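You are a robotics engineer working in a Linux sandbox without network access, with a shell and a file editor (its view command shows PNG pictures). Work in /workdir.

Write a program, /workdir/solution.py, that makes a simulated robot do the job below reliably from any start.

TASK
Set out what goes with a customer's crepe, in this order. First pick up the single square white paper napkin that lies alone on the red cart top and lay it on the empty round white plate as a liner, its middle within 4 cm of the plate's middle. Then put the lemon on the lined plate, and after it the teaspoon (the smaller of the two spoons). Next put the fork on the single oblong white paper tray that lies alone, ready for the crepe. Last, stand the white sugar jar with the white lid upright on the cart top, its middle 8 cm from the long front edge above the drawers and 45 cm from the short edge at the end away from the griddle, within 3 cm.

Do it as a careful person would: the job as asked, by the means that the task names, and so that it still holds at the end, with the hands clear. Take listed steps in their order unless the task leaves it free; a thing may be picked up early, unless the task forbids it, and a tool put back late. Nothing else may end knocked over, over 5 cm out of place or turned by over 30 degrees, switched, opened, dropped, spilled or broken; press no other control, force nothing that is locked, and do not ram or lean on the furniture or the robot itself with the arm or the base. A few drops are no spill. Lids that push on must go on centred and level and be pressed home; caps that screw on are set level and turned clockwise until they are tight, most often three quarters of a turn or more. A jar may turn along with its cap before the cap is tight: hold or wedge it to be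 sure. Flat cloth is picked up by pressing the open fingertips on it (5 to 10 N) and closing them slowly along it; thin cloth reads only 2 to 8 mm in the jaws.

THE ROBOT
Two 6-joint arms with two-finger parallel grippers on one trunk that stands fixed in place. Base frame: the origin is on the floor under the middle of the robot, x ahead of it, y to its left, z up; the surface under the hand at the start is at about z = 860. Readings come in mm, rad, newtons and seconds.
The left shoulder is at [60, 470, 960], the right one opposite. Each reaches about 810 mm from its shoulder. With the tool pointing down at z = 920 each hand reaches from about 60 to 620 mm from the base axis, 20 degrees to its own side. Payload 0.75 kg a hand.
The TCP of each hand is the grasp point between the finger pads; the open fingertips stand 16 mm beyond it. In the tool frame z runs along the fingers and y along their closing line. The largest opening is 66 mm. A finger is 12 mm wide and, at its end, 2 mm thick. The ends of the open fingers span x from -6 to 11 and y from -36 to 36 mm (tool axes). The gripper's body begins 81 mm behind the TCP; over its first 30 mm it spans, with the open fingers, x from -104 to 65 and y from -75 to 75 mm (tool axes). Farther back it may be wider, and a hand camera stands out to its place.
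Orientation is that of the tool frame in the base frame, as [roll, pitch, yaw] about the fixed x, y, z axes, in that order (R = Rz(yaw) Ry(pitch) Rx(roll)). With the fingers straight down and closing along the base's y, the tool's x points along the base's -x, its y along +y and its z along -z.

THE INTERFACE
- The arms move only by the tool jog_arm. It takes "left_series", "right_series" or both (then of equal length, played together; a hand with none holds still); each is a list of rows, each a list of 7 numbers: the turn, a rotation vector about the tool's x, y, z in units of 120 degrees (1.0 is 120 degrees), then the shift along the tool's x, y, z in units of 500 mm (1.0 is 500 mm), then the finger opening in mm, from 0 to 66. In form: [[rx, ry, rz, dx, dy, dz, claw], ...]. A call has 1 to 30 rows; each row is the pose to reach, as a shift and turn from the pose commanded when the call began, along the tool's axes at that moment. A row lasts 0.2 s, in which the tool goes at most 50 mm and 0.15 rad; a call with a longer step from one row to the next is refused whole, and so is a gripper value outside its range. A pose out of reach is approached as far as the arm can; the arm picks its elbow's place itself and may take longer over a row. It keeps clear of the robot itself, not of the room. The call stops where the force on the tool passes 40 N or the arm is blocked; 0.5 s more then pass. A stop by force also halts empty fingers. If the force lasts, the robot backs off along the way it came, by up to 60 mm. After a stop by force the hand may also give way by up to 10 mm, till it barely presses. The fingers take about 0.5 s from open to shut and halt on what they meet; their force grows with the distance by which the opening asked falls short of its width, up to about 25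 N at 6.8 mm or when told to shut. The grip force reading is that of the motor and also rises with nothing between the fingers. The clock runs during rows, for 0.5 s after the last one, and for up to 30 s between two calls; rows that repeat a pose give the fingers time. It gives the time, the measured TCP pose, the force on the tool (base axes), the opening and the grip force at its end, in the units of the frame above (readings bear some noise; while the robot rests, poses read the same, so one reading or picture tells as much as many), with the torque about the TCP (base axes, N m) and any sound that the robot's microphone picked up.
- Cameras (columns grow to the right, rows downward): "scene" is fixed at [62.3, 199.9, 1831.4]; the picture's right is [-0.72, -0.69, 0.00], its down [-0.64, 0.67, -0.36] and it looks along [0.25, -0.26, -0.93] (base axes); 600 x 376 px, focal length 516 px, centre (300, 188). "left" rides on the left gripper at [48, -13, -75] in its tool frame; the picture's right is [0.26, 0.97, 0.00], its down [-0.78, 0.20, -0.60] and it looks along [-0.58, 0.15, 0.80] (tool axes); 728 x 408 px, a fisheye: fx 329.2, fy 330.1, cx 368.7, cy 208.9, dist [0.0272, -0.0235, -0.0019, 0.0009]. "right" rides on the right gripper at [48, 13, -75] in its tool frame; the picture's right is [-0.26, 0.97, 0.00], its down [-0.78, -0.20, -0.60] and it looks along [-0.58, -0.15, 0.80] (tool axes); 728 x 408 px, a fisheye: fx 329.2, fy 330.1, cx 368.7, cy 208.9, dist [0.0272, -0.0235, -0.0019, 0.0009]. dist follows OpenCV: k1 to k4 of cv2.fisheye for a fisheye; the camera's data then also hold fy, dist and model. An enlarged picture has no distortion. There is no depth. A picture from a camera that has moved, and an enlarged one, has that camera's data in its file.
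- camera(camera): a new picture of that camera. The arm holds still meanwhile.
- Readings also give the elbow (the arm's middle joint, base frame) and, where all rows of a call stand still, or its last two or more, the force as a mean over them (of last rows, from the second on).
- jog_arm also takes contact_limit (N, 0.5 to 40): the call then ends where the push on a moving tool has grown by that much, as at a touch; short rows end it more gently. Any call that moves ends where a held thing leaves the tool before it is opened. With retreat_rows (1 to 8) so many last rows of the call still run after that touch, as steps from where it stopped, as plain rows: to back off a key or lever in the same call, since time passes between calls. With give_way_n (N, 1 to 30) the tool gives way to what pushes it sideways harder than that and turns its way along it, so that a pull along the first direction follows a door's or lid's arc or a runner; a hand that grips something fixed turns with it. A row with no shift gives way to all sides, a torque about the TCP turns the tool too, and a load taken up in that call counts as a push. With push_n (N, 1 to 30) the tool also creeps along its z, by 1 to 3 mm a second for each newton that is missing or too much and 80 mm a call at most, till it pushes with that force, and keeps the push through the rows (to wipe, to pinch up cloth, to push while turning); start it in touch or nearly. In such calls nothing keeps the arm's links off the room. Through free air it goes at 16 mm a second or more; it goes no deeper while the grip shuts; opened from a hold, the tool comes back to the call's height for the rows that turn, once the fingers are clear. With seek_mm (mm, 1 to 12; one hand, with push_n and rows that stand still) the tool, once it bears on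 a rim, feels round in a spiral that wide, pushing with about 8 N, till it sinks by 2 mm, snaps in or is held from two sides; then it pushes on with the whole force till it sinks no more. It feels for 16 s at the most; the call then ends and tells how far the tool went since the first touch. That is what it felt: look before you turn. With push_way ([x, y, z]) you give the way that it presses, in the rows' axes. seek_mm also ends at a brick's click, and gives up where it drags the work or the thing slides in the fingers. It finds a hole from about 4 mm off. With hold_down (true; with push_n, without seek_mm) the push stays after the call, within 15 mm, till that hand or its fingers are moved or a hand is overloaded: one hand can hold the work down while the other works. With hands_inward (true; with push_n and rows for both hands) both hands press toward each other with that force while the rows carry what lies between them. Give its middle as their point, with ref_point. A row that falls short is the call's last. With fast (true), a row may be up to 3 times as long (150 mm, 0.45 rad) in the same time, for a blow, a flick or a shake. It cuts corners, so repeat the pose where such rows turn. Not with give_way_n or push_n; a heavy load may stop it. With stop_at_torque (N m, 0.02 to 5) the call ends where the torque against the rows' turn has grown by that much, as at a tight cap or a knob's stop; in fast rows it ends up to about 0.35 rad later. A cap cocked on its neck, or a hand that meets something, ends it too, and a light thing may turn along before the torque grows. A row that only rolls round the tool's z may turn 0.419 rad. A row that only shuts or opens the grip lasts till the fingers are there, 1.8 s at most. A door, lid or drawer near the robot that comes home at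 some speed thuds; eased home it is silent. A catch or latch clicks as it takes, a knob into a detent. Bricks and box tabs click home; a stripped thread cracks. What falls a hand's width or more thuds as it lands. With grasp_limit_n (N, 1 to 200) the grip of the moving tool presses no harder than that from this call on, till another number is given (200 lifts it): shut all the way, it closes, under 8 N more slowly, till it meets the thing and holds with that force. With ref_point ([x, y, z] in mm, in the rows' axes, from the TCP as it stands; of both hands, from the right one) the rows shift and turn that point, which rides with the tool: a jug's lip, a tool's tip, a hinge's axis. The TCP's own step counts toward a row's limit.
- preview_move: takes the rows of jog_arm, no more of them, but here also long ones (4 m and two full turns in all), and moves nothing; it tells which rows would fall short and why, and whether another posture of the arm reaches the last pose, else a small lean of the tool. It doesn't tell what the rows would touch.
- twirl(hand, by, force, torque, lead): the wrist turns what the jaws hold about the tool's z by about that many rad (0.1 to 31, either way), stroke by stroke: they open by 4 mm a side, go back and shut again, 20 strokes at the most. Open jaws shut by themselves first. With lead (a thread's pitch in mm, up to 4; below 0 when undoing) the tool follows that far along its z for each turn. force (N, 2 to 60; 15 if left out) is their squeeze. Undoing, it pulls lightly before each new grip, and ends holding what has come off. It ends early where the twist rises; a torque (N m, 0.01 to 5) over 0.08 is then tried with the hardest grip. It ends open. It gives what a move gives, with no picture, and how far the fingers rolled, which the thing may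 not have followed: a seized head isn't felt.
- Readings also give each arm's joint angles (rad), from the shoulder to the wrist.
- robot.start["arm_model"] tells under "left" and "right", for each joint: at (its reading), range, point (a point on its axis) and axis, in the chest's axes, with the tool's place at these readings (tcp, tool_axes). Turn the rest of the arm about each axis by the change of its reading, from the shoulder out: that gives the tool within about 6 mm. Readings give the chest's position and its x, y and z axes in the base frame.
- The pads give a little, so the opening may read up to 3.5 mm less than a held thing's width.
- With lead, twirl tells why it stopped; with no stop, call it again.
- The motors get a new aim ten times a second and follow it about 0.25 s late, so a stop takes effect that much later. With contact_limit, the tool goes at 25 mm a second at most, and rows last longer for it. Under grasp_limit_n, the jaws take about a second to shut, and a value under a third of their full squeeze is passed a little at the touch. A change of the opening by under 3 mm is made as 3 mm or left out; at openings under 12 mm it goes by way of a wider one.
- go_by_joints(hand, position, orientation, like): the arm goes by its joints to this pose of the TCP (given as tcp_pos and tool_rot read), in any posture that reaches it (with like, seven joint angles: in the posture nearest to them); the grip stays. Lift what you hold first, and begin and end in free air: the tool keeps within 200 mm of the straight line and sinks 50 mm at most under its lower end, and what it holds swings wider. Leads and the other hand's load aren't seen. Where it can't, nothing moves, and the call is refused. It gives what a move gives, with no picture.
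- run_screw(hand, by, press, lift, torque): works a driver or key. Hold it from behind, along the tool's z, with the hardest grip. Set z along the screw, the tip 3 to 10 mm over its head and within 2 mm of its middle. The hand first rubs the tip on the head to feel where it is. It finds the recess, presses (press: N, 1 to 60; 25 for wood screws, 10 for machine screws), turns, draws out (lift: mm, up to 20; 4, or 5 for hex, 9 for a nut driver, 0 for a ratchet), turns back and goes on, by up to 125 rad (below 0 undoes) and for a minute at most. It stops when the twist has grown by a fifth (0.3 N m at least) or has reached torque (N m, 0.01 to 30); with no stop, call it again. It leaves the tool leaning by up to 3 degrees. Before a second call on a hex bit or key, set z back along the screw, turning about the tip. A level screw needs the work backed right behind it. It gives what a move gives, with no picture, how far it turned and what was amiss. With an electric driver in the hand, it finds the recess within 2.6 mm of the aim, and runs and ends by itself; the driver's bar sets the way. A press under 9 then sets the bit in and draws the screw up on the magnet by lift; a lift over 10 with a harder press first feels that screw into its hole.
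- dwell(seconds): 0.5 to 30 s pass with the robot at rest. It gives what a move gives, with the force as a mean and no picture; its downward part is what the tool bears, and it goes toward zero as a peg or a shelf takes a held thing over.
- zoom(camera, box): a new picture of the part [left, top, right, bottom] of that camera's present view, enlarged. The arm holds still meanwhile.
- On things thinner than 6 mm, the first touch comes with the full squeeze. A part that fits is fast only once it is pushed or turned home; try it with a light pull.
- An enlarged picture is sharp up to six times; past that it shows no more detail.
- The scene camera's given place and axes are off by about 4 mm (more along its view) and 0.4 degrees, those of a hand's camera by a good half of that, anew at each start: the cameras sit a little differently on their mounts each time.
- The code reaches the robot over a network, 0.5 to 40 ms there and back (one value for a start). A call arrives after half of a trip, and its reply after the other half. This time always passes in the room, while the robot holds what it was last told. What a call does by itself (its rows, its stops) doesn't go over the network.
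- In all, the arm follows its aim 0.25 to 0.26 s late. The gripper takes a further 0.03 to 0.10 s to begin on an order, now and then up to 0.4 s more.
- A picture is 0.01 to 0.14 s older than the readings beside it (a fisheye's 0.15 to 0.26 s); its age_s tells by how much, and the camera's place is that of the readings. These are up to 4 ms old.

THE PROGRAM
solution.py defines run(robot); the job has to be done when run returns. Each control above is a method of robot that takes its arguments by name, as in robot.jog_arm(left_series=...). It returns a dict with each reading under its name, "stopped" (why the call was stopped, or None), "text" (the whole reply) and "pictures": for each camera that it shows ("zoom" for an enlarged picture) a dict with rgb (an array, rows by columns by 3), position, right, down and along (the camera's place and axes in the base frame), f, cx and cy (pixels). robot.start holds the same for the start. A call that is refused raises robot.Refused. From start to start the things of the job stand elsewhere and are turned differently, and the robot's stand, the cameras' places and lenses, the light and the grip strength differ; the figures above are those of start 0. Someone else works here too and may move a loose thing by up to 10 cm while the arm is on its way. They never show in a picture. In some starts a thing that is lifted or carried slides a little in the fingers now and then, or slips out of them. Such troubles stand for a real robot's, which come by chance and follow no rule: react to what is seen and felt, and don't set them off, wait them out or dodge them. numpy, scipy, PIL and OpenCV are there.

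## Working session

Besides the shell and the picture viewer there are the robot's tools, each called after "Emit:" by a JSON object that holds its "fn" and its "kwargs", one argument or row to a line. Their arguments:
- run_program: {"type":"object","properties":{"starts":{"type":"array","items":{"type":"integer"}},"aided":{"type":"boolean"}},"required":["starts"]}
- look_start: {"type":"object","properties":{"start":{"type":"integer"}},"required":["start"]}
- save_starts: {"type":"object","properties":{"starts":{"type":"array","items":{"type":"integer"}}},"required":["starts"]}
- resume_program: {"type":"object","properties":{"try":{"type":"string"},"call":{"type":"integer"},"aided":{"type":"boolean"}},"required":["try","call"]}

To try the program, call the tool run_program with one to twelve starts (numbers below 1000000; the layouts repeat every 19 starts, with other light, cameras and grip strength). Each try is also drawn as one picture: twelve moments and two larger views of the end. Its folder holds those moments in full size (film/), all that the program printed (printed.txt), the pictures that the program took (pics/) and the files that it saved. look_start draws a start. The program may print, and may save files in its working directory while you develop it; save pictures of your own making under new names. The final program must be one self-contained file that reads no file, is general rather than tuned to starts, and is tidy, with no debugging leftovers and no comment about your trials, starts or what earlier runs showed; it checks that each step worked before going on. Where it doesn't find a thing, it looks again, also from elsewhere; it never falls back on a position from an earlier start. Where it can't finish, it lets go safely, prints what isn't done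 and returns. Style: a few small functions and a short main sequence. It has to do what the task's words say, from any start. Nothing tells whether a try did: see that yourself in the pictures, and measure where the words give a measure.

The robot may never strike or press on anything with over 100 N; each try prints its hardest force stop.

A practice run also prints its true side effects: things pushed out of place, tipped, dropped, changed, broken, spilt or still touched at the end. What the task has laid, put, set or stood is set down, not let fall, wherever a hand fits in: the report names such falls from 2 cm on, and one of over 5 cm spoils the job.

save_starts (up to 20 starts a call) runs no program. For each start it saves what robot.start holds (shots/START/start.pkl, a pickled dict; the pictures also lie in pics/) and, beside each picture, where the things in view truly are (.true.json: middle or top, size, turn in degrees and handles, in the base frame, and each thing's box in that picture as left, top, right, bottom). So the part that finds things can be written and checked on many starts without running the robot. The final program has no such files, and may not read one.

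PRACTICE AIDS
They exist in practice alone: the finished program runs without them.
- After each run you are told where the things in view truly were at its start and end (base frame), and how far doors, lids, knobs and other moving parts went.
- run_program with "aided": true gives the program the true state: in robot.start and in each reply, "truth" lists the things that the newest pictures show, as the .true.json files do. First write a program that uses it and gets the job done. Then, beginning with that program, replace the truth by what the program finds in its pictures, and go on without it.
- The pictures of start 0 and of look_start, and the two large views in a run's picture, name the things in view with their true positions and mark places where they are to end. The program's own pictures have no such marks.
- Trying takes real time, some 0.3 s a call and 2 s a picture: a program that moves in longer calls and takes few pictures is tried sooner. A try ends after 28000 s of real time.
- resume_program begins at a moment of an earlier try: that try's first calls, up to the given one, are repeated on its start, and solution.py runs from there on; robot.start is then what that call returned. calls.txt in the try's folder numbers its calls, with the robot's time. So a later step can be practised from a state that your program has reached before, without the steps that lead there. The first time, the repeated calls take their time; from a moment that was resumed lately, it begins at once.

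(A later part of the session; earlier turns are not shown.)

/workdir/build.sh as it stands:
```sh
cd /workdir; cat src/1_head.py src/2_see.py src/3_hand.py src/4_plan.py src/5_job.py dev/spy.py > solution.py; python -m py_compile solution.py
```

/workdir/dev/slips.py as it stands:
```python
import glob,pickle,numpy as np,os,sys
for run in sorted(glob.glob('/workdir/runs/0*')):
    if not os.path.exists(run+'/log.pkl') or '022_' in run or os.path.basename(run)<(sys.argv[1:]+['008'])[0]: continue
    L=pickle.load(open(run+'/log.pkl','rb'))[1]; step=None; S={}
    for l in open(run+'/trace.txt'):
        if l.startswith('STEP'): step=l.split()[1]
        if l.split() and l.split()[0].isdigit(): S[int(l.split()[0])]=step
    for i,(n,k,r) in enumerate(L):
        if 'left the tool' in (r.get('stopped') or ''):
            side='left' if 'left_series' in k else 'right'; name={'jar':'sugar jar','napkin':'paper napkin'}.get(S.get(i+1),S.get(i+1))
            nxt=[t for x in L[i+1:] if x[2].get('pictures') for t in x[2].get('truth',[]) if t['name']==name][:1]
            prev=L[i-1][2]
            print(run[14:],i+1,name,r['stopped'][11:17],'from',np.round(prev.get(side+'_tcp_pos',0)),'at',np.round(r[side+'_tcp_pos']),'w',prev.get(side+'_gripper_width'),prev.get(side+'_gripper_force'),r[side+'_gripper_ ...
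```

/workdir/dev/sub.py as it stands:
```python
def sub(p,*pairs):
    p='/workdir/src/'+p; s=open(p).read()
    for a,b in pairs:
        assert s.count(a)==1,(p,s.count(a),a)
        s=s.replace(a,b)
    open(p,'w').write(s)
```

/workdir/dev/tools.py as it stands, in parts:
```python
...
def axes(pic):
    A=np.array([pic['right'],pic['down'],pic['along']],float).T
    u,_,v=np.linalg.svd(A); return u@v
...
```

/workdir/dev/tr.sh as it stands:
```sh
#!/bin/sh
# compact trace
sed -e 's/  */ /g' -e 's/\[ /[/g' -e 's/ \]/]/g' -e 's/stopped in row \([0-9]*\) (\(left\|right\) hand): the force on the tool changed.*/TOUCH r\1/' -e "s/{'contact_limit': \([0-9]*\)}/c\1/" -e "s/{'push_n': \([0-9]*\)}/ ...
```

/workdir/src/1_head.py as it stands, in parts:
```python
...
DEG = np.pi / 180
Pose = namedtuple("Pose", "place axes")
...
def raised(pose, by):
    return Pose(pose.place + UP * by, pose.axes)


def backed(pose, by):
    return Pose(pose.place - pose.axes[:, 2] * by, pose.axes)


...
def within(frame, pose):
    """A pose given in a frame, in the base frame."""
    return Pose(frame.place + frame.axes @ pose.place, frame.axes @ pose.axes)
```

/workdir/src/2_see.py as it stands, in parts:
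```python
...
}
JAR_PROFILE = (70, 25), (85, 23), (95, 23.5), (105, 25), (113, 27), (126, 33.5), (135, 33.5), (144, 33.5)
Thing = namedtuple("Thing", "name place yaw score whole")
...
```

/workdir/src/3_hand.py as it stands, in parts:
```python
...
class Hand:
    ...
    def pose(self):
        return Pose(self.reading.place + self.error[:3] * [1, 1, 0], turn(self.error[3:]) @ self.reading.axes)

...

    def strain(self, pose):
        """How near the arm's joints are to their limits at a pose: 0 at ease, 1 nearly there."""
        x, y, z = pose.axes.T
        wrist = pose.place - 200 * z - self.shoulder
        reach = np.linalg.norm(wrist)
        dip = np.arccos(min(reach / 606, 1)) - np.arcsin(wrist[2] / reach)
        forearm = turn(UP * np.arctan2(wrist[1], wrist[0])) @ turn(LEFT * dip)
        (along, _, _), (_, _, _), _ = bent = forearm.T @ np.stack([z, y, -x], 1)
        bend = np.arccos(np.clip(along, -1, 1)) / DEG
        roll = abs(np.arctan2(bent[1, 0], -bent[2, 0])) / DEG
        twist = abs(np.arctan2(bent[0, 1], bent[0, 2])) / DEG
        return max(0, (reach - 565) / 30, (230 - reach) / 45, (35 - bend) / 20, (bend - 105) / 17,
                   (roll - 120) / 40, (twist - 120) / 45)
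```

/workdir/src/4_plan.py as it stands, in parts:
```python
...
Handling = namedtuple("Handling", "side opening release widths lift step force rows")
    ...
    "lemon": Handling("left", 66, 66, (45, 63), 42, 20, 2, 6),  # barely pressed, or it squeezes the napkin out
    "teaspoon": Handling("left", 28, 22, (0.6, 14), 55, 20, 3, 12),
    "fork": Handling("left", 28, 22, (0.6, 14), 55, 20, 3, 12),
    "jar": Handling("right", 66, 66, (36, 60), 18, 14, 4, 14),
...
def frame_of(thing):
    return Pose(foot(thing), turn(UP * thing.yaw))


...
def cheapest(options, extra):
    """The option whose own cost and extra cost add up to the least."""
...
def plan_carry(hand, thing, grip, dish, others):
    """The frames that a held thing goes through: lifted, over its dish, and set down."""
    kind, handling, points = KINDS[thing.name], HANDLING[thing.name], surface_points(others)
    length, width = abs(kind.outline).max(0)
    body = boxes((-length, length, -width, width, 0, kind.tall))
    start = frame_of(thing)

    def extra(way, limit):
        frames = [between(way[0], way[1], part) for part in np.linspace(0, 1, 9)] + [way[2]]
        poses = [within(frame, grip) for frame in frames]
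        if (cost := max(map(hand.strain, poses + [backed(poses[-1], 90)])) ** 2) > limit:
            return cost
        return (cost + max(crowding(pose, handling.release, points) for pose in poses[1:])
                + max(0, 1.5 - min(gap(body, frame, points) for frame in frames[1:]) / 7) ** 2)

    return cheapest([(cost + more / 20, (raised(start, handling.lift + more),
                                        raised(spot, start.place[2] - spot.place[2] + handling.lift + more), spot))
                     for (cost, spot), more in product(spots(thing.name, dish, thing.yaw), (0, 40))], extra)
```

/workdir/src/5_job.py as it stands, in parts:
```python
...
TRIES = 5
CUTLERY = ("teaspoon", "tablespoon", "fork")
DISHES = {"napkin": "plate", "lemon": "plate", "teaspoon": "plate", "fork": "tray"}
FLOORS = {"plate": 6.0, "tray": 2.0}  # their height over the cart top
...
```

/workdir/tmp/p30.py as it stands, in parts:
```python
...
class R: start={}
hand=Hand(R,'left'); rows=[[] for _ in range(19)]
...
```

```bash
cd /workdir; python dev/slips.py; sh dev/tr.sh runs/023_start111/trace.txt 400 | awk '/^STEP teaspoon/{on=1} /^STEP fork/{on=0} on' | cut -c1-230 | head -90
```

```text
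011_start10 75 teaspoon row 4  from [581.  15. 883.] at [585.  12. 906.] w 6.2 20.8 0.0 [([601.0, 2.0, 867.0], -29.0, 5)]
011_start4 68 teaspoon row 2  from [543.  92. 879.] at [543.  92. 879.] w 28.1 0.2 0.0 [([546.0, 65.0, 867.0], -110.0, 18)]
011_start8 110 fork row 7  from [374. 100. 904.] at [275. 100. 914.] w 6.5 30.6 0.0 [([276.0, 109.0, 875.0], -85.0, 3)]
011_start9 132 fork row 6  from [378.   2. 895.] at [378.   2. 888.] w 7.4 21.4 0.0 [([382.0, -6.0, 871.0], -89.0, 0)]
021_start103 109 fork row 6  from [370.  90. 877.] at [371.  95. 906.] w 5.7 32.6 0.0 [([370.0, 112.0, 871.0], -90.0, 0)]
023_start115 73 teaspoon row 7  from [578.  38. 936.] at [519. 135. 942.] w 4.4 32.6 0.0 [([599.0, 128.0, 868.0], 163.0, 176)]
STEP teaspoon
 plan cost 1.58
67 126.8 l [393.1 203.6 1055.3] F [-10.9 9.8 -5.8] w 65.3 0.0 q [94 -17 68 48] 
 high err [-0.2 14.9 -1.8] [2.4 1.8 -0.2]
69 129.5 l [568.5 70.6 944.2] F [-15.7 15.6 0.2] w 65.3 0.1 q [67 -40 41 65] 
 closer teaspoon [661.5 71. 868.] [3. -1.5 0.] 0 0.75 0.40 err [3.3 13.5 -2.6] [2.8 1.4 1.5]
71 131.2 l [622.4 59.6 908.5] F [-22.2 20.1 -0.5] w 27.7 0.0 q [51 -34 40 56] 
72 132.5 l [634.4 59.6 884.5] F [-23.2 19.1 3.1] w 27.7 0.0 q [47 -34 39 56] 
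 closer teaspoon [681.9 71.1 868.] [22.5 0. 0.] 0 0.60 0.35 err [2.6 12.8 -2.2] [2.9 1.6 1.]
74 135.1 l [636.9 57.8 884.2] F [-13.3 9.1 9.4] w 27.7 0.6 q [47 -35 38 56] {'push_n': 5, 'push_way': [0.7290958790212608, 0.10470776521672963, 0.6763545542816527]} 
75 136.2 l [638.1 59.3 883.8] F [-14.1 9.2 9.5] w 14.2 1.5 q [47 -35 38 56] 
76 138.5 l [638.8 58.3 884.] F [5.4 -6.2 10.3] w 13.9 0.8 q [47 -35 38 56] {'push_n': 5, 'push_way': [0.7386058777918998, 0.10912749400383061, 0.6652462306121705]} 
77 139.6 l [639.1 58.8 883.8] F [-19.2 18.2 5.4] w 5.6 22.5 q [47 -35 38 56] 
 grasp off [3.5 -1.6 11.3]
 plan cost 0.85
78 141.6 l [636. 62.7 912.] F [-17.6 16. -5.] w 5.6 22.0 q [41 -29 47 50] 
79 143.0 l [638.2 60.9 925.6] F [-8.8 6.8 -5.4] w 5.6 21.9 q [39 -28 48 48] 
80 144.1 l [639.6 59. 931.2] F [8.9 -8.3 -5.7] w 5.6 22.0 q [39 -28 47 48] 
81 145.2 l [639.5 60.2 942.1] F [-22.1 19.5 -3.5] w 5.6 22.5 q [39 -28 47 49] ['stops so far: 1, the hardest at 40 N', 'stopped in row 2 (left hand): the force on the tool passed its limit at 40 N (the readings are from after the 
82 146.1 l [639.6 59.8 940.2] F [4.2 -5.1 1.8] w 5.6 22.2 q [39 -28 47 49] ['stops so far: 1, the hardest at 40 N']
83 147.0 l [640.1 60.2 938.8] F [12.8 -11.4 3.6] w 5.6 22.1 q [39 -29 47 49] ['stops so far: 1, the hardest at 40 N']
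84 148.1 l [640. 61.1 912.7] F [6.4 -6.4 5.3] w 5.6 22.0 q [43 -31 42 53] ['stops so far: 1, the hardest at 40 N']
85 151.2 l [641.5 60.2 883.7] F [3.2 -3.3 9.] w 5.6 22.1 q [46 -35 38 57] {'push_n': 3, 'push_way': [0.7345477822465785, 0.1118512310904988, 0.6692748745472017]} ['stops so far: 1, the hardest at 40 N']
86 152.1 l [641.4 60.1 883.7] F [-4.9 5.7 3.7] w 5.6 22.2 q [46 -35 38 57] ['stops so far: 1, the hardest at 40 N']
87 153.2 l [639.9 58.1 884.2] F [-8.8 8.8 3.4] w 21.4 0.0 q [46 -35 38 56] ['stops so far: 1, the hardest at 40 N']
TROUBLE the left hand was stopped: stopped in row 2 (left hand): the force on the tool passed its limit at 40 N (the readings are from after the stop); the commanded pose is now the measured one
88 154.7 l [627.4 66.4 884.1] F [23.1 -19.6 -4.5] w 21.4 0.0 q [51 -35 39 56] ['stops so far: 1, the hardest at 40 N']
89 156.2 l [584.7 72.8 924.3] F [21.3 -19.5 -2.6] w 21.4 0.0 q [64 -37 40 61] ['stops so far: 1, the hardest at 40 N']
90 158.6 l [394.4 207.7 1068.] F [12.7 -12.7 4.6] w 21.4 0.0 q [94 -14 66 44] ['stops so far: 1, the hardest at 40 N']
91 161.7 l [35.2 225.2 1120.9] F [2.5 9.9 -11.4] w 66.0 0.2 q [101 -3 98 11] ['stops so far: 1, the hardest at 40 N']
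SURVEY plate 475,264,0 0.73; platt 614,-246,0 0.66; tray 265,52,91 0.70; jar 445,-96,0 0.52; lemon 475,292,-3 0.84; teasp 662,75,-1 0.72; table 684,-36,2 0.74; fork 364,54,271 0.66; [194. -596. 860.]
 rivals dish tea 0.14 0.11; tea 0.13 0.08;
 rivals [661.5 75. 860.] tea 0.82 0.99; tab 0.40 0.00; for 0.48 0.20;
FOUND Thing(name='teaspoon', place=array([660.5, 75. , 868.]), yaw=np.float64(-0.017453292519943295), score=np.float32(0.8194968), whole=0.9933861494064331) off 265
STEP teaspoon
 plan cost 1.66
95 177.2 l [387.1 200.3 1057.6] F [-11. 10.8 -6.3] w 66.0 0.0 q [94 -15 68 47] ['stops so far: 1, the hardest at 40 N']
 high err [0.8 14.4 -2.4] [2.6 2. 0.4]
97 179.8 l [569.4 73. 942.6] F [-16.1 15.1 0.9] w 66.0 0.1 q [67 -40 41 67] ['stops so far: 1, the hardest at 40 N']
 closer teaspoon [653. 73.5 868.] [-7.5 -1.5 0.] 0 0.72 0.39 err [3.2 13.3 -1.8] [2.8 1.4 1.5]
99 181.5 l [621.3 62. 907.] F [-21. 18.4 1.1] w 28.4 0.1 q [52 -35 40 58] ['stops so far: 1, the hardest at 40 N']
100 182.8 l [634.2 60.8 884.5] F [-23.9 20.6 1.5] w 28.4 0.2 q [47 -34 39 57] ['stops so far: 1, the hardest at 40 N']
 closer teaspoon [678.2 73.9 868.] [20. 0.5 0.] 0 0.44 0.21 err [2.7 12.9 -1.9] [3. 1.6 1.1]
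102 185.4 l [635.9 59.5 884.2] F [-16.2 12.7 9.1] w 28.4 0.7 q [47 -35 39 58] {'push_n': 5, 'push_way': [0.7270393664576359, 0.11317632372474311, 0.677203720728874]} ['stops so far: 1, the hardest at 40 N']
103 186.5 l [637.5 61.5 883.8] F [-22.6 18.6 8.5] w 13.9 1.0 q [47 -35 39 57] ['stops so far: 1, the hardest at 40 N']
104 188.8 l [637.8 61.4 883.8] F [-13.8 10.5 10.] w 13.9 1.0 q [47 -35 39 57] {'push_n': 5, 'push_way': [0.7352259718252491, 0.1117300946009736, 0.6685500402468582]} ['stops so far: 1, the hardest at 40 N']
105 189.9 l [638.3 60.2 883.5] F [5.8 -7.4 10.2] w 5.9 21.4 q [47 -35 38 58] ['stops so far: 1, the hardest at 40 N']
 grasp off [4. -2.1 11.]
 plan cost 0.85
106 192.0 l [634.4 63.7 910.] F [-17.3 15.1 -4.7] w 5.9 22.3 q [41 -29 47 51] ['stops so far: 1, the hardest at 40 N']
107 193.3 l [638.7 62.5 929.1] F [-11.3 9.7 -5.6] w 5.9 21.5 q [39 -29 48 50] ['stops so far: 1, the hardest at 40 N']
108 194.5 l [638. 63.2 930.] F [-20.7 18.3 -4.9] w 5.9 21.8 q [39 -29 48 50] ['stops so far: 2, the hardest at 40 N', 'stopped in row 2 (left hand): the force on the tool passed its limit at 40 N (the readings are from after the s
109 195.4 l [638.1 64.4 934.6] F [-17. 17.8 -5.4] w 5.9 22.0 q [39 -29 49 50] ['stops so far: 2, the hardest at 40 N']
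110 196.3 l [638.6 61.5 931.7] F [21.8 -19.7 1.7] w 5.9 22.2 q [39 -29 47 50] ['stops so far: 2, the hardest at 40 N']
111 197.4 l [638.4 61.9 904.4] F [16.1 -14.1 -0.1] w 5.9 21.9 q [44 -32 42 54] ['stops so far: 2, the hardest at 40 N']
112 200.5 l [640.7 60.5 887.5] F [1.5 -1.3 5.2] w 5.9 21.9 q [46 -35 38 58] {'push_n': 3, 'push_way': [0.727039366457636, 0.11317632372474312, 0.6772037207288742]} ['stops so far: 2, the hardest at 40 N']
113 201.4 l [640.4 60.2 886.7] F [-3.3 2.4 1.5] w 5.9 22.3 q [46 -35 39 58] ['stops so far: 2, the hardest at 40 N']
114 202.6 l [640.2 60.2 886.2] F [1.5 -1.9 1.3] w 21.8 0.0 q [46 -35 39 58] ['stops so far: 2, the hardest at 40 N']
TROUBLE the left hand was stopped: stopped in row 2 (left hand): the force on the tool passed its limit at 40 N (the readings are from after the stop); the commanded pose is now the measured one
115 204.1 l [626.6 65.2 890.1] F [23.5 -20.5 -5.9] w 21.8 0.0 q [51 -35 39 58] ['stops so far: 2, the hardest at 40 N']
116 205.4 l [584.7 71.5 933.7] F [20.4 -19.2 -3.2] w 21.8 0.1 q [64 -38 40 63] ['stops so far: 2, the hardest at 40 N']
117 207.7 l [394.3 207.7 1068.6] F [10.1 -10.4 1.3] w 21.8 0.0 q [94 -16 67 47] ['stops so far: 2, the hardest at 40 N']
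118 210.8 l [33.6 223.8 1122.8] F [2.8 9. -11.8] w 65.3 0.1 q [100 -4 98 12] ['stops so far: 2, the hardest at 40 N']
SURVEY plate 475,264,0 0.73; platt 614,-246,0 0.66; tray 265,52,91 0.71; jar 445,-96,0 0.53; lemon 475,292,-3 0.83; teasp 665,71,357 0.77; table 684,-36,2 0.73; fork 364,54,271 0.66; [194. -596. 860.]
 rivals dish tea 0.14 0.11; tea 0.13 0.08;
 rivals [665. 71. 860.] tea 0.84 0.99; tab 0.42 0.00; for 0.44 0.17;
FOUND Thing(name='teaspoon', place=array([664.5, 71. , 868.]), yaw=np.float64(6.230825429619756), score=np.float32(0.83993), whole=0.9856303930282593) off 270
STEP teaspoon
 plan cost 1.74
122 225.1 l [391.2 207.7 1055.2] F [-11. 10. -5.5] w 65.3 0.2 q [95 -14 67 43] ['stops so far: 2, the hardest at 40 N']
 high err [0.9 13. -2.1] [2.4 2. 0.4]
124 227.7 l [578.1 83.4 945.6] F [-15. 14.1 1.5] w 65.3 0.0 q [73 -36 31 60] ['stops so far: 2, the hardest at 40 N']
 closer teaspoon [671. 68.5 868.] [6.5 -2.5 0.] -1 0.73 0.30 err [3. 11.6 -3.2] [3.1 1.5 1.4]
126 229.4 l [629.9 65. 907.4] F [-22.2 18.5 0.] w 28.1 0.1 q [56 -26 31 47] ['stops so far: 2, the hardest at 40 N']
127 230.7 l [642.7 59.8 886.9] F [-23.5 18.5 3.9] w 28.1 0.2 q [50 -25 31 46] ['stops so far: 2, the hardest at 40 N']
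 closer teaspoon [692.4 67.3 868.] [26. -1.5 0.] 0 0.61 0.31 err [2.1 10.9 -3.2] [3.1 1.5 0.9]
129 233.3 l [644.3 58.9 886.7] F [-18.2 13.3 9.1] w 28.1 0.3 q [50 -26 30 46] {'push_n': 5, 'push_way': [0.7318276852475953, 0.1703146256157677, 0.6598645068546319]} ['stops so far: 2, the hardest at 40 N']
130 234.5 l [645.9 61. 885.6] F [-10.8 7.5 9.3] w 14.2 0.8 q [50 -26 30 47] ['stops so far: 2, the hardest at 40 N']
131 236.8 l [646.1 60.9 885.6] F [-15.3 12.5 9.6] w 14.2 0.4 q [50 -26 30 47] {'push_n': 5, 'push_way': [0.7392796458680206, 0.16894446476984865, 0.6518614676669291]} ['stops so far: 2, the hardest at 40 N']
132 237.9 l [646.9 61.4 884.8] F [-19.6 16.9 7.7] w 2.0 21.5 q [50 -26 30 47] ['stops so far: 2, the hardest at 40 N']
 grasp off [3.5 -0.8 11.2]
 plan cost 0.93
133 240.1 l [643.2 62.8 905.] F [-12.1 9.6 -5.6] w 2.0 22.5 q [45 -20 39 41] ['stops so far: 2, the hardest at 40 N']
134 241.4 l [646.4 63.1 925.2] F [-1.4 1. -8.5] w 2.0 22.1 q [43 -20 40 40] ['stops so far: 2, the hardest at 40 N']
135 242.5 l [647.6 62.8 940.] F [7.9 -6.9 -5.] w 2.0 21.7 q [43 -20 40 40] ['stops so far: 2, the hardest at 40 N']
136 245.6 l [483.4 212.4 949.8] F [14. -11.6 -4.2] w 2.0 21.7 q [101 -56 52 113] ['stops so far: 2, the hardest at 40 N']
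137 246.5 l [480.6 213. 948.8] F [2.7 -0.9 -0.9] w 2.0 21.6 q [101 -56 52 112] ['stops so far: 2, the hardest at 40 N']
138 247.4 l [478.1 213.4 944.2] F [-8. 10.1 -0.6] w 2.0 22.1 q [101 -54 53 111] ['stops so far: 2, the hardest at 40 N']
 over err [3.5 12.5 1.6] [3.8 0.5 0.8]
140 249.1 l [481.7 208.7 915.7] F [1.3 -2.7 5.8] w 2.0 21.7 q [102 -57 50 115] ['stops so far: 2, the hardest at 40 N']
```

```bash
cd /workdir; cat dev/grasps.py; cat > dev/droop.py <<'E'
import glob,pickle,numpy as np,os,sys
for run in sorted(glob.glob('/workdir/runs/0*')):
    if not os.path.exists(run+'/log.pkl') or '022_' in run or os.path.basename(run)<(sys.argv[1:]+['012'])[0]: continue
    L=pickle.load(open(run+'/log.pkl','rb'))[1]; step=None; last=0; out=[]
    for l in open(run+'/trace.txt'):
        w=l.split()
        if l.startswith('STEP'): step=w[1]
        if w and w[0].isdigit(): last=int(w[0])
        if 'over err' in l and step in('teaspoon','fork'):
            r=L[last-1][2]; prev=L[last-2][2]
            t=[t for t in r.get('truth',[]) if t['name']==step]
            if t: out.append(f"{step[:3]} tcp {prev['left_tcp_pos'][2]:.0f} w {prev['left_gripper_width']} z {t[0]['centre'][2]:.0f} tilt {t[0].get('tilt')} sz {t[0]['size'][2]:.0f}")
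    print(run[14:],' | '.join(out))
E
python dev/droop.py; python - <<'E'
import pickle
L=pickle.load(open('/workdir/runs/023_start111/log.pkl','rb'))[1]
print([t for t in L[138][2]['truth'] if t['name']=='teaspoon'])
E
```

```text
import sys,glob,pickle,re,numpy as np
from scipy.spatial.transform import Rotation as R
for run in sorted(sum([glob.glob(f'/workdir/runs/{p}_*') for p in sys.argv[1:]],[])):
    T=open(run+'/trace.txt').read().split('\n'); L=pickle.load(open(run+'/log.pkl','rb'))[1]; step=None
    for i,l in enumerate(T):
        if l.startswith('STEP'): step=l.split()[1]
        if 'grasp off' in l and step in('teaspoon','fork'):
            n=int(T[i-1].split()[0]); r=L[n-1][2]; A=R.from_euler('xyz',r['left_tool_rot']).as_matrix()
            W=[x[2]['left_gripper_width'] for x in L[n-1:n+12] if 'left_gripper_width' in x[2] and x[2]['left_gripper_force']>20]
            tl=[t['tilt'] for x in L[n:n+12] for t in x[2].get('truth',[]) if t['name']==step]
            print(run[-11:].lstrip('/'),step[:4],'off',re.sub(' +',' ',l.split('off')[1]),'lean %.0f tilt %.0f'%(np.degrees(np.arcsin(-A[2,0])),np.degrees(np.arcsin(A[2,1]))),'w',W[0] if W else None,min(W+[99]),'tl',sorted(set(tl)))
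012_start1 tea tcp 930 w 5.0 z 915 tilt 19 sz 14 | for tcp 933 w 5.6 z 924 tilt 1 sz 22
012_start16 
012_start2 tea tcp 928 w 4.7 z 917 tilt 18 sz 14 | for tcp 936 w 6.0 z 929 tilt 0 sz 22
012_start3 tea tcp 937 w 5.5 z 925 tilt 3 sz 14 | for tcp 932 w 6.2 z 926 tilt 1 sz 22
012_start6 tea tcp 937 w 5.3 z 923 tilt 2 sz 14 | for tcp 935 w 6.3 z 932 tilt 1 sz 22
012_start7 tea tcp 934 w 5.6 z 925 tilt 3 sz 14 | for tcp 936 w 6.3 z 932 tilt 1 sz 22
013_start11 tea tcp 936 w 4.8 z 925 tilt 2 sz 14 | for tcp 931 w 6.4 z 922 tilt 1 sz 22
013_start12 tea tcp 935 w 5.3 z 924 tilt 18 sz 14 | for tcp 933 w 6.1 z 927 tilt 1 sz 22
013_start13 tea tcp 935 w 4.8 z 921 tilt 2 sz 14 | for tcp 933 w 6.0 z 930 tilt 1 sz 22
013_start14 tea tcp 935 w 5.8 z 928 tilt 6 sz 14 | for tcp 936 w 6.0 z 930 tilt 2 sz 22
013_start16 tea tcp 935 w 1.8 z 931 tilt 83 sz 14 | for tcp 933 w 6.2 z 925 tilt 0 sz 22
013_start18 tea tcp 934 w 4.8 z 923 tilt 1 sz 14
014_start12 tea tcp 937 w 4.7 z 925 tilt 17 sz 14 | for tcp 936 w 6.1 z 930 tilt 2 sz 22
014_start18 tea tcp 935 w 4.4 z 924 tilt 8 sz 14
014_start2 tea tcp 925 w 4.7 z 915 tilt 12 sz 14 | for tcp 934 w 6.0 z 927 tilt 1 sz 22
014_start22 tea tcp 937 w 5.5 z 925 tilt 3 sz 14 | for tcp 935 w 6.5 z 929 tilt 1 sz 22
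014_start26 tea tcp 935 w 1.7 z 927 tilt 79 sz 14 | for tcp 937 w 6.3 z 932 tilt 1 sz 22
014_start30 tea tcp 934 w 4.8 z 924 tilt 3 sz 14
020_start103 
020_start115 
020_start118 
020_start125 
020_start139 
020_start159 
020_start166 
021_start103 tea tcp 926 w 4.9 z 913 tilt 7 sz 14 | for tcp 935 w 5.7 z 929 tilt 0 sz 22
021_start115 tea tcp 932 w 1.2 z 910 tilt 83 sz 14 | for tcp 934 w 6.0 z 928 tilt 1 sz 22
021_start166 tea tcp 928 w 5.2 z 920 tilt 2 sz 14 | for tcp 936 w 5.9 z 929 tilt 1 sz 22
021_start18 tea tcp 936 w 4.4 z 925 tilt 16 sz 14 | for tcp 935 w 5.9 z 928 tilt 1 sz 22
021_start30 tea tcp 935 w 4.4 z 924 tilt 5 sz 14 | for tcp 936 w 6.3 z 929 tilt 2 sz 22
021_start37 tea tcp 936 w 4.8 z 924 tilt 8 sz 14 | for tcp 936 w 6.2 z 929 tilt 1 sz 22
023_start100 tea tcp 927 w 2.0 z 922 tilt 81 sz 14 | for tcp 937 w 6.4 z 932 tilt 1 sz 22
023_start104 tea tcp 943 w 1.6 z 930 tilt 83 sz 14 | for tcp 936 w 6.3 z 932 tilt 1 sz 22
023_start111 tea tcp 944 w 2.0 z 938 tilt 84 sz 14 | for tcp 931 w 6.3 z 926 tilt 1 sz 22
023_start115 tea tcp 940 w 4.4 z 927 tilt 171 sz 14 | for tcp 935 w 6.0 z 929 tilt 1 sz 22
023_start118 tea tcp 933 w 1.9 z 922 tilt 73 sz 14 | for tcp 937 w 5.9 z 932 tilt 1 sz 22
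023_start130 tea tcp 945 w 2.0 z 938 tilt 83 sz 14 | for tcp 934 w 6.3 z 928 tilt 1 sz 22
[{'name': 'teaspoon', 'centre': [500.0, 233.0, 938.0], 'size': [140.0, 29.0, 14.0], 'yaw': 40.0, 'tilt': 84, 'foot_top_z': [917.0, 960.0], 'handles': [[485.0, 221.0, 937.0]]}]
```

```bash
cd /workdir; sed -i "s/z {t\[0\]\['centre'\]\[2\]:.0f} tilt {t\[0\].get('tilt')} sz {t\[0\]\['size'\]\[2\]:.0f}/foot {t[0]['foot_top_z'][0]:.0f} t{t[0].get('tilt')}/" dev/droop.py; python dev/droop.py 008 | grep tcp | cut -c1-100
```

```text
008_start0 tea tcp 916 w 0.0 foot 859 t5 | tea tcp 915 w 0.0 foot 859 t5 | for tcp 898 w 0.0 foot 86
009_start0 tea tcp 923 w 6.1 foot 902 t2 | for tcp 912 w 6.7 foot 894 t1
009_start5 for tcp 905 w 7.2 foot 887 t0
011_start10 tea tcp 923 w 5.8 foot 900 t20 | for tcp 909 w 7.5 foot 889 t1
011_start17 tea tcp 916 w 5.4 foot 890 t3 | for tcp 915 w 6.8 foot 895 t1
011_start4 tea tcp 927 w 6.3 foot 890 t18 | for tcp 913 w 6.3 foot 888 t1
011_start5 tea tcp 925 w 1.4 foot 900 t76 | for tcp 912 w 7.2 foot 894 t1
011_start8 tea tcp 921 w 5.6 foot 896 t11
011_start9 tea tcp 921 w 2.0 foot 887 t80 | for tcp 912 w 7.4 foot 849 t19 | for tcp 913 w 7.4 foot 
012_start1 tea tcp 930 w 5.0 foot 902 t19 | for tcp 933 w 5.6 foot 912 t1
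012_start2 tea tcp 928 w 4.7 foot 905 t18 | for tcp 936 w 6.0 foot 918 t0
012_start3 tea tcp 937 w 5.5 foot 915 t3 | for tcp 932 w 6.2 foot 914 t1
012_start6 tea tcp 937 w 5.3 foot 915 t2 | for tcp 935 w 6.3 foot 920 t1
012_start7 tea tcp 934 w 5.6 foot 917 t3 | for tcp 936 w 6.3 foot 921 t1
013_start11 tea tcp 936 w 4.8 foot 916 t2 | for tcp 931 w 6.4 foot 910 t1
013_start12 tea tcp 935 w 5.3 foot 910 t18 | for tcp 933 w 6.1 foot 916 t1
013_start13 tea tcp 935 w 4.8 foot 911 t2 | for tcp 933 w 6.0 foot 918 t1
013_start14 tea tcp 935 w 5.8 foot 919 t6 | for tcp 936 w 6.0 foot 917 t2
013_start16 tea tcp 935 w 1.8 foot 908 t83 | for tcp 933 w 6.2 foot 914 t0
013_start18 tea tcp 934 w 4.8 foot 914 t1
014_start12 tea tcp 937 w 4.7 foot 913 t17 | for tcp 936 w 6.1 foot 918 t2
014_start18 tea tcp 935 w 4.4 foot 913 t8
014_start2 tea tcp 925 w 4.7 foot 903 t12 | for tcp 934 w 6.0 foot 915 t1
014_start22 tea tcp 937 w 5.5 foot 917 t3 | for tcp 935 w 6.5 foot 917 t1
014_start26 tea tcp 935 w 1.7 foot 907 t79 | for tcp 937 w 6.3 foot 921 t1
014_start30 tea tcp 934 w 4.8 foot 914 t3
021_start103 tea tcp 926 w 4.9 foot 901 t7 | for tcp 935 w 5.7 foot 917 t0
021_start115 tea tcp 932 w 1.2 foot 892 t83 | for tcp 934 w 6.0 foot 917 t1
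021_start166 tea tcp 928 w 5.2 foot 911 t2 | for tcp 936 w 5.9 foot 917 t1
021_start18 tea tcp 936 w 4.4 foot 912 t16 | for tcp 935 w 5.9 foot 917 t1
021_start30 tea tcp 935 w 4.4 foot 914 t5 | for tcp 936 w 6.3 foot 916 t2
021_start37 tea tcp 936 w 4.8 foot 915 t8 | for tcp 936 w 6.2 foot 916 t1
023_start100 tea tcp 927 w 2.0 foot 903 t81 | for tcp 937 w 6.4 foot 919 t1
023_start104 tea tcp 943 w 1.6 foot 909 t83 | for tcp 936 w 6.3 foot 920 t1
023_start111 tea tcp 944 w 2.0 foot 917 t84 | for tcp 931 w 6.3 foot 914 t1
023_start115 tea tcp 940 w 4.4 foot 915 t171 | for tcp 935 w 6.0 foot 918 t1
023_start118 tea tcp 933 w 1.9 foot 899 t73 | for tcp 937 w 5.9 foot 920 t1
023_start130 tea tcp 945 w 2.0 foot 915 t83 | for tcp 934 w 6.3 foot 916 t1
```

```bash
cd /workdir; cat tmp/p30.py; cat > tmp/reach.py <<'E'
import pickle,glob,numpy as np
from scipy.spatial.transform import Rotation as R
rows=[]
for run in sorted(glob.glob('/workdir/runs/02[13]*')+glob.glob('/workdir/runs/01[34]*')):
    L=pickle.load(open(run+'/log.pkl','rb'))[1]
    for n,k,r in L:
        if n=='jog_arm' and 'left_series' in k:
            A=R.from_euler('xyz',r['left_tool_rot']).as_matrix(); w=np.array(r['left_tcp_pos'])-200*A[:,2]-[60,470,960]
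            rows.append((np.linalg.norm(w),np.degrees(r['left_joint angles'][3]),np.linalg.norm(r['left_force']),bool(r['stopped'])))
rows=np.array(rows)
for lo in range(480,600,10):
    s=rows[(rows[:,0]>=lo)&(rows[:,0]<lo+10)]
    if len(s): print(lo,len(s),'q %.0f'%s[:,1].mean(),'Fmax %.0f'%s[:,2].max(),'stops',s[:,3].sum())
E
python tmp/reach.py
```

```text
exec(open('/workdir/dev/data.py').read()); exec(open('src/3_hand.py').read()); src=open('src/4_plan.py').read()
class R: start={}
hand=Hand(R,'left'); rows=[[] for _ in range(19)]
for a,b in eval(sys.argv[1]):
    exec(src.replace('(tilt / 22)',f'(tilt / {a})').replace('(along / 40)',f'(along / {b})'))
    for s in range(19):
        T=truth(s); t=true_thing(T,'teaspoon'); pl=true_thing(T,'plate')
        O=[true_thing(T,n) for n in ('plate','jar','fork')]+[true_thing(T,'lemon')._replace(place=pl.place+[0,27,15])]
        g=plan_grip(hand,t,O); G=within(frame_of(t),g); tips=backed(g,-16).place
        rows[s].append('al %3.0f lean %3.0f tilt %3.0f st %.1f'%(tips[0],np.degrees(np.arcsin(-g.axes[2,0])),np.degrees(np.arcsin(g.axes[2,1])),hand.strain(G)))
for s in range(19): t=truth(s)['teaspoon']; print(s,t['centre'][:2],t['yaw'],' | '.join(rows[s]))
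480 132 q 85 Fmax 23 stops 0.0
490 114 q 82 Fmax 24 stops 1.0
500 100 q 78 Fmax 24 stops 0.0
510 138 q 75 Fmax 22 stops 1.0
520 90 q 72 Fmax 23 stops 0.0
530 102 q 67 Fmax 25 stops 0.0
540 147 q 63 Fmax 29 stops 0.0
550 133 q 58 Fmax 29 stops 0.0
560 193 q 53 Fmax 32 stops 0.0
570 127 q 48 Fmax 37 stops 0.0
580 38 q 41 Fmax 39 stops 2.0
590 7 q 31 Fmax 31 stops 0.0
```

```bash
cd /workdir; cat > tmp/reach2.py <<'E'
import pickle,glob,numpy as np,collections
from scipy.spatial.transform import Rotation as R
for run in sorted(glob.glob('/workdir/runs/02[13]*')+glob.glob('/workdir/runs/01[234]*')):
    L=pickle.load(open(run+'/log.pkl','rb'))[1]; S={}; step=None
    for l in open(run+'/trace.txt'):
        if l.startswith('STEP'): step=l.split()[1]
        if l.split() and l.split()[0].isdigit(): S[int(l.split()[0])]=step
    best={}
    for i,(n,k,r) in enumerate(L):
        for side,sg in(('left',1),('right',-1)):
          if n=='jog_arm' and side+'_series' in k:
            A=R.from_euler('xyz',r[side+'_tool_rot']).as_matrix(); w=np.array(r[side+'_tcp_pos'])-200*A[:,2]-[60,470*sg,960]
            st=S.get(i+1); v=(np.linalg.norm(w),i+1,r[side+'_tcp_pos'][2]); 
            b=best.setdefault(st,[v,0]); b[0]=max(b[0],v); b[1]=max(b[1],np.linalg.norm(r[side+'_force']))
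    print(run[14:],*[f"{k[:3]} {v[0][0]:.0f}@{v[0][1]} z{v[0][2]:.0f} F{v[1]:.0f};" for k,v in best.items() if k and (v[0][0]>565 or v[1]>30)])
E
python tmp/reach2.py
```

```text
012_start1 lem 580@33 z990 F28; tea 591@76 z928 F26; for 572@96 z973 F27;
012_start16
012_start2 lem 566@33 z991 F27; tea 593@76 z928 F26; for 572@95 z978 F26; jar 588@166 z1092 F29;
012_start3 tea 582@71 z929 F24;
012_start6 tea 586@73 z923 F36;
012_start7 lem 572@33 z987 F28; tea 580@72 z926 F26; for 569@92 z976 F27;
013_start11 tea 576@75 z919 F37;
013_start12 lem 568@33 z990 F27; tea 578@87 z923 F27;
013_start13 lem 573@48 z982 F29; tea 574@90 z900 F26; for 574@111 z980 F29;
013_start14 lem 570@34 z989 F29; tea 580@77 z933 F32;
013_start16
013_start18 tea 590@159 z974 F35;
014_start12 lem 567@33 z990 F26; tea 566@68 z894 F25;
014_start18 tea 578@72 z928 F28;
014_start2 lem 573@56 z988 F26; tea 590@97 z927 F27; for 573@116 z976 F26;
014_start22 tea 582@74 z920 F34;
014_start26 lem 573@34 z990 F19; tea 573@68 z885 F31;
014_start30 lem 568@48 z933 F31; tea 582@78 z925 F32;
021_start103 tea 577@77 z923 F25;
021_start115 lem 575@34 z991 F30; tea 579@95 z923 F28; for 573@119 z977 F27;
021_start166 tea 589@80 z925 F34;
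021_start18 tea 571@88 z924 F28;
021_start30 lem 567@48 z933 F29; tea 578@79 z933 F31;
021_start37 tea 570@71 z924 F21;
023_start100 lem 577@33 z987 F27; tea 605@71 z915 F31; for 568@93 z973 F23;
023_start104 tea 583@73 z927 F39;
023_start111 tea 589@80 z931 F32;
023_start115 lem 573@33 z989 F26; tea 585@71 z927 F34; for 567@115 z972 F22;
023_start118 tea 582@76 z928 F25;
023_start130 tea 579@72 z934 F28;
```

```bash
cd /workdir; cat > tmp/e1.py <<'E'
import sys; sys.path.insert(0,'/workdir/dev')
from sub import sub
sub('3_hand.py',
('''    def strain(self, pose):
        """How near the arm's joints are to their limits at a pose: 0 at ease, 1 nearly there."""
        x, y, z = pose.axes.T
        wrist = pose.place - 200 * z - self.shoulder
''','''    def wrist(self, pose):
        """From the shoulder to the wrist, with the tool at a pose."""
        return backed(pose, 200).place - self.shoulder

    def strain(self, pose):
        """How near the arm's joints are to their limits at a pose: 0 at ease, 1 nearly there."""
        x, y, z = pose.axes.T
        wrist = self.wrist(pose)
'''),
('''        (along, _, _), (_, _, _), _ = bent = forearm.T @ np.stack([z, y, -x], 1)
        bend = np.arccos(np.clip(along, -1, 1)) / DEG
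''','''        bent = forearm.T @ np.stack([z, y, -x], 1)
        bend = np.arccos(np.clip(bent[0, 0], -1, 1)) / DEG
'''),
('(reach - 565) / 30','(reach - 560) / 30'))
sub('4_plan.py',
('"teaspoon": Handling("left", 28, 22, (0.6, 14), 55, 20, 3, 12)','"teaspoon": Handling("left", 28, 22, (0.6, 14), 45, 20, 3, 12)'),
('"fork": Handling("left", 28, 22, (0.6, 14), 55, 20, 3, 12)','"fork": Handling("left", 28, 22, (0.6, 14), 42, 20, 3, 12)'),
('''    start = frame_of(thing)

''','''    lifted = raised(frame_of(thing), handling.lift)
    if thing.name in CUTLERY:  # drawn in as it rises, since a stretched arm's friction reads like a collision
        wrist = hand.wrist(within(lifted, grip))
        lifted = Pose(lifted.place - wrist * [1, 1, 0] * np.clip(1 - 560 / np.linalg.norm(wrist), 0, 0.05), lifted.axes)

'''),
('''    return cheapest([(cost + more / 20, (raised(start, handling.lift + more),
                                        raised(spot, start.place[2] - spot.place[2] + handling.lift + more), spot))
''','''    return cheapest([(cost + more / 20, (raised(lifted, more), raised(spot, lifted.place[2] - spot.place[2] + more), spot))
'''))
sub('5_job.py',('CUTLERY = ("teaspoon", "tablespoon", "fork")\n',''))
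sub('2_see.py',('JAR_PROFILE = ','CUTLERY = ("teaspoon", "tablespoon", "fork")\nJAR_PROFILE = '))
E
python tmp/e1.py; sh build.sh; python tmp/p30.py "[(22,40)]"
```

```text
0 [554.0, 20.0] -67.0 al -10 lean  30 tilt   4 st 0.0
1 [584.0, 43.0] 164.0 al   2 lean  35 tilt  -4 st 0.0
2 [558.0, 70.0] 138.0 al   2 lean  25 tilt   0 st 0.0
3 [601.0, 92.0] -10.0 al -10 lean  30 tilt   0 st 0.1
4 [538.0, 70.0] -117.0 al   2 lean  20 tilt  14 st 0.2
5 [593.0, -36.0] 3.0 al -22 lean  45 tilt -11 st 0.9
6 [575.0, 92.0] 13.0 al   2 lean  30 tilt  -4 st 0.2
7 [552.0, 34.0] -83.0 al   2 lean  35 tilt   4 st 0.1
8 [670.0, 107.0] -177.0 al   2 lean  45 tilt  -7 st 0.2
9 [607.0, 32.0] 9.0 al -10 lean  45 tilt  -7 st 0.5
10 [608.0, -5.0] -30.0 al -10 lean  45 tilt   0 st 0.3
11 [553.0, 77.0] 117.0 al   2 lean  25 tilt   0 st 0.0
12 [560.0, 88.0] -37.0 al   2 lean  20 tilt   0 st 0.2
13 [565.0, 77.0] 112.0 al   2 lean  25 tilt   5 st 0.0
14 [586.0, 137.0] 15.0 al   2 lean  25 tilt  -5 st 0.0
15 [575.0, 7.0] -42.0 al   2 lean  40 tilt   0 st 0.0
16 [664.0, 69.0] -3.0 al -10 lean  45 tilt  -7 st 0.4
17 [649.0, 110.0] 176.0 al   2 lean  40 tilt  -4 st 0.1
18 [584.0, 73.0] 170.0 al   2 lean  30 tilt  -4 st 0.0
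```

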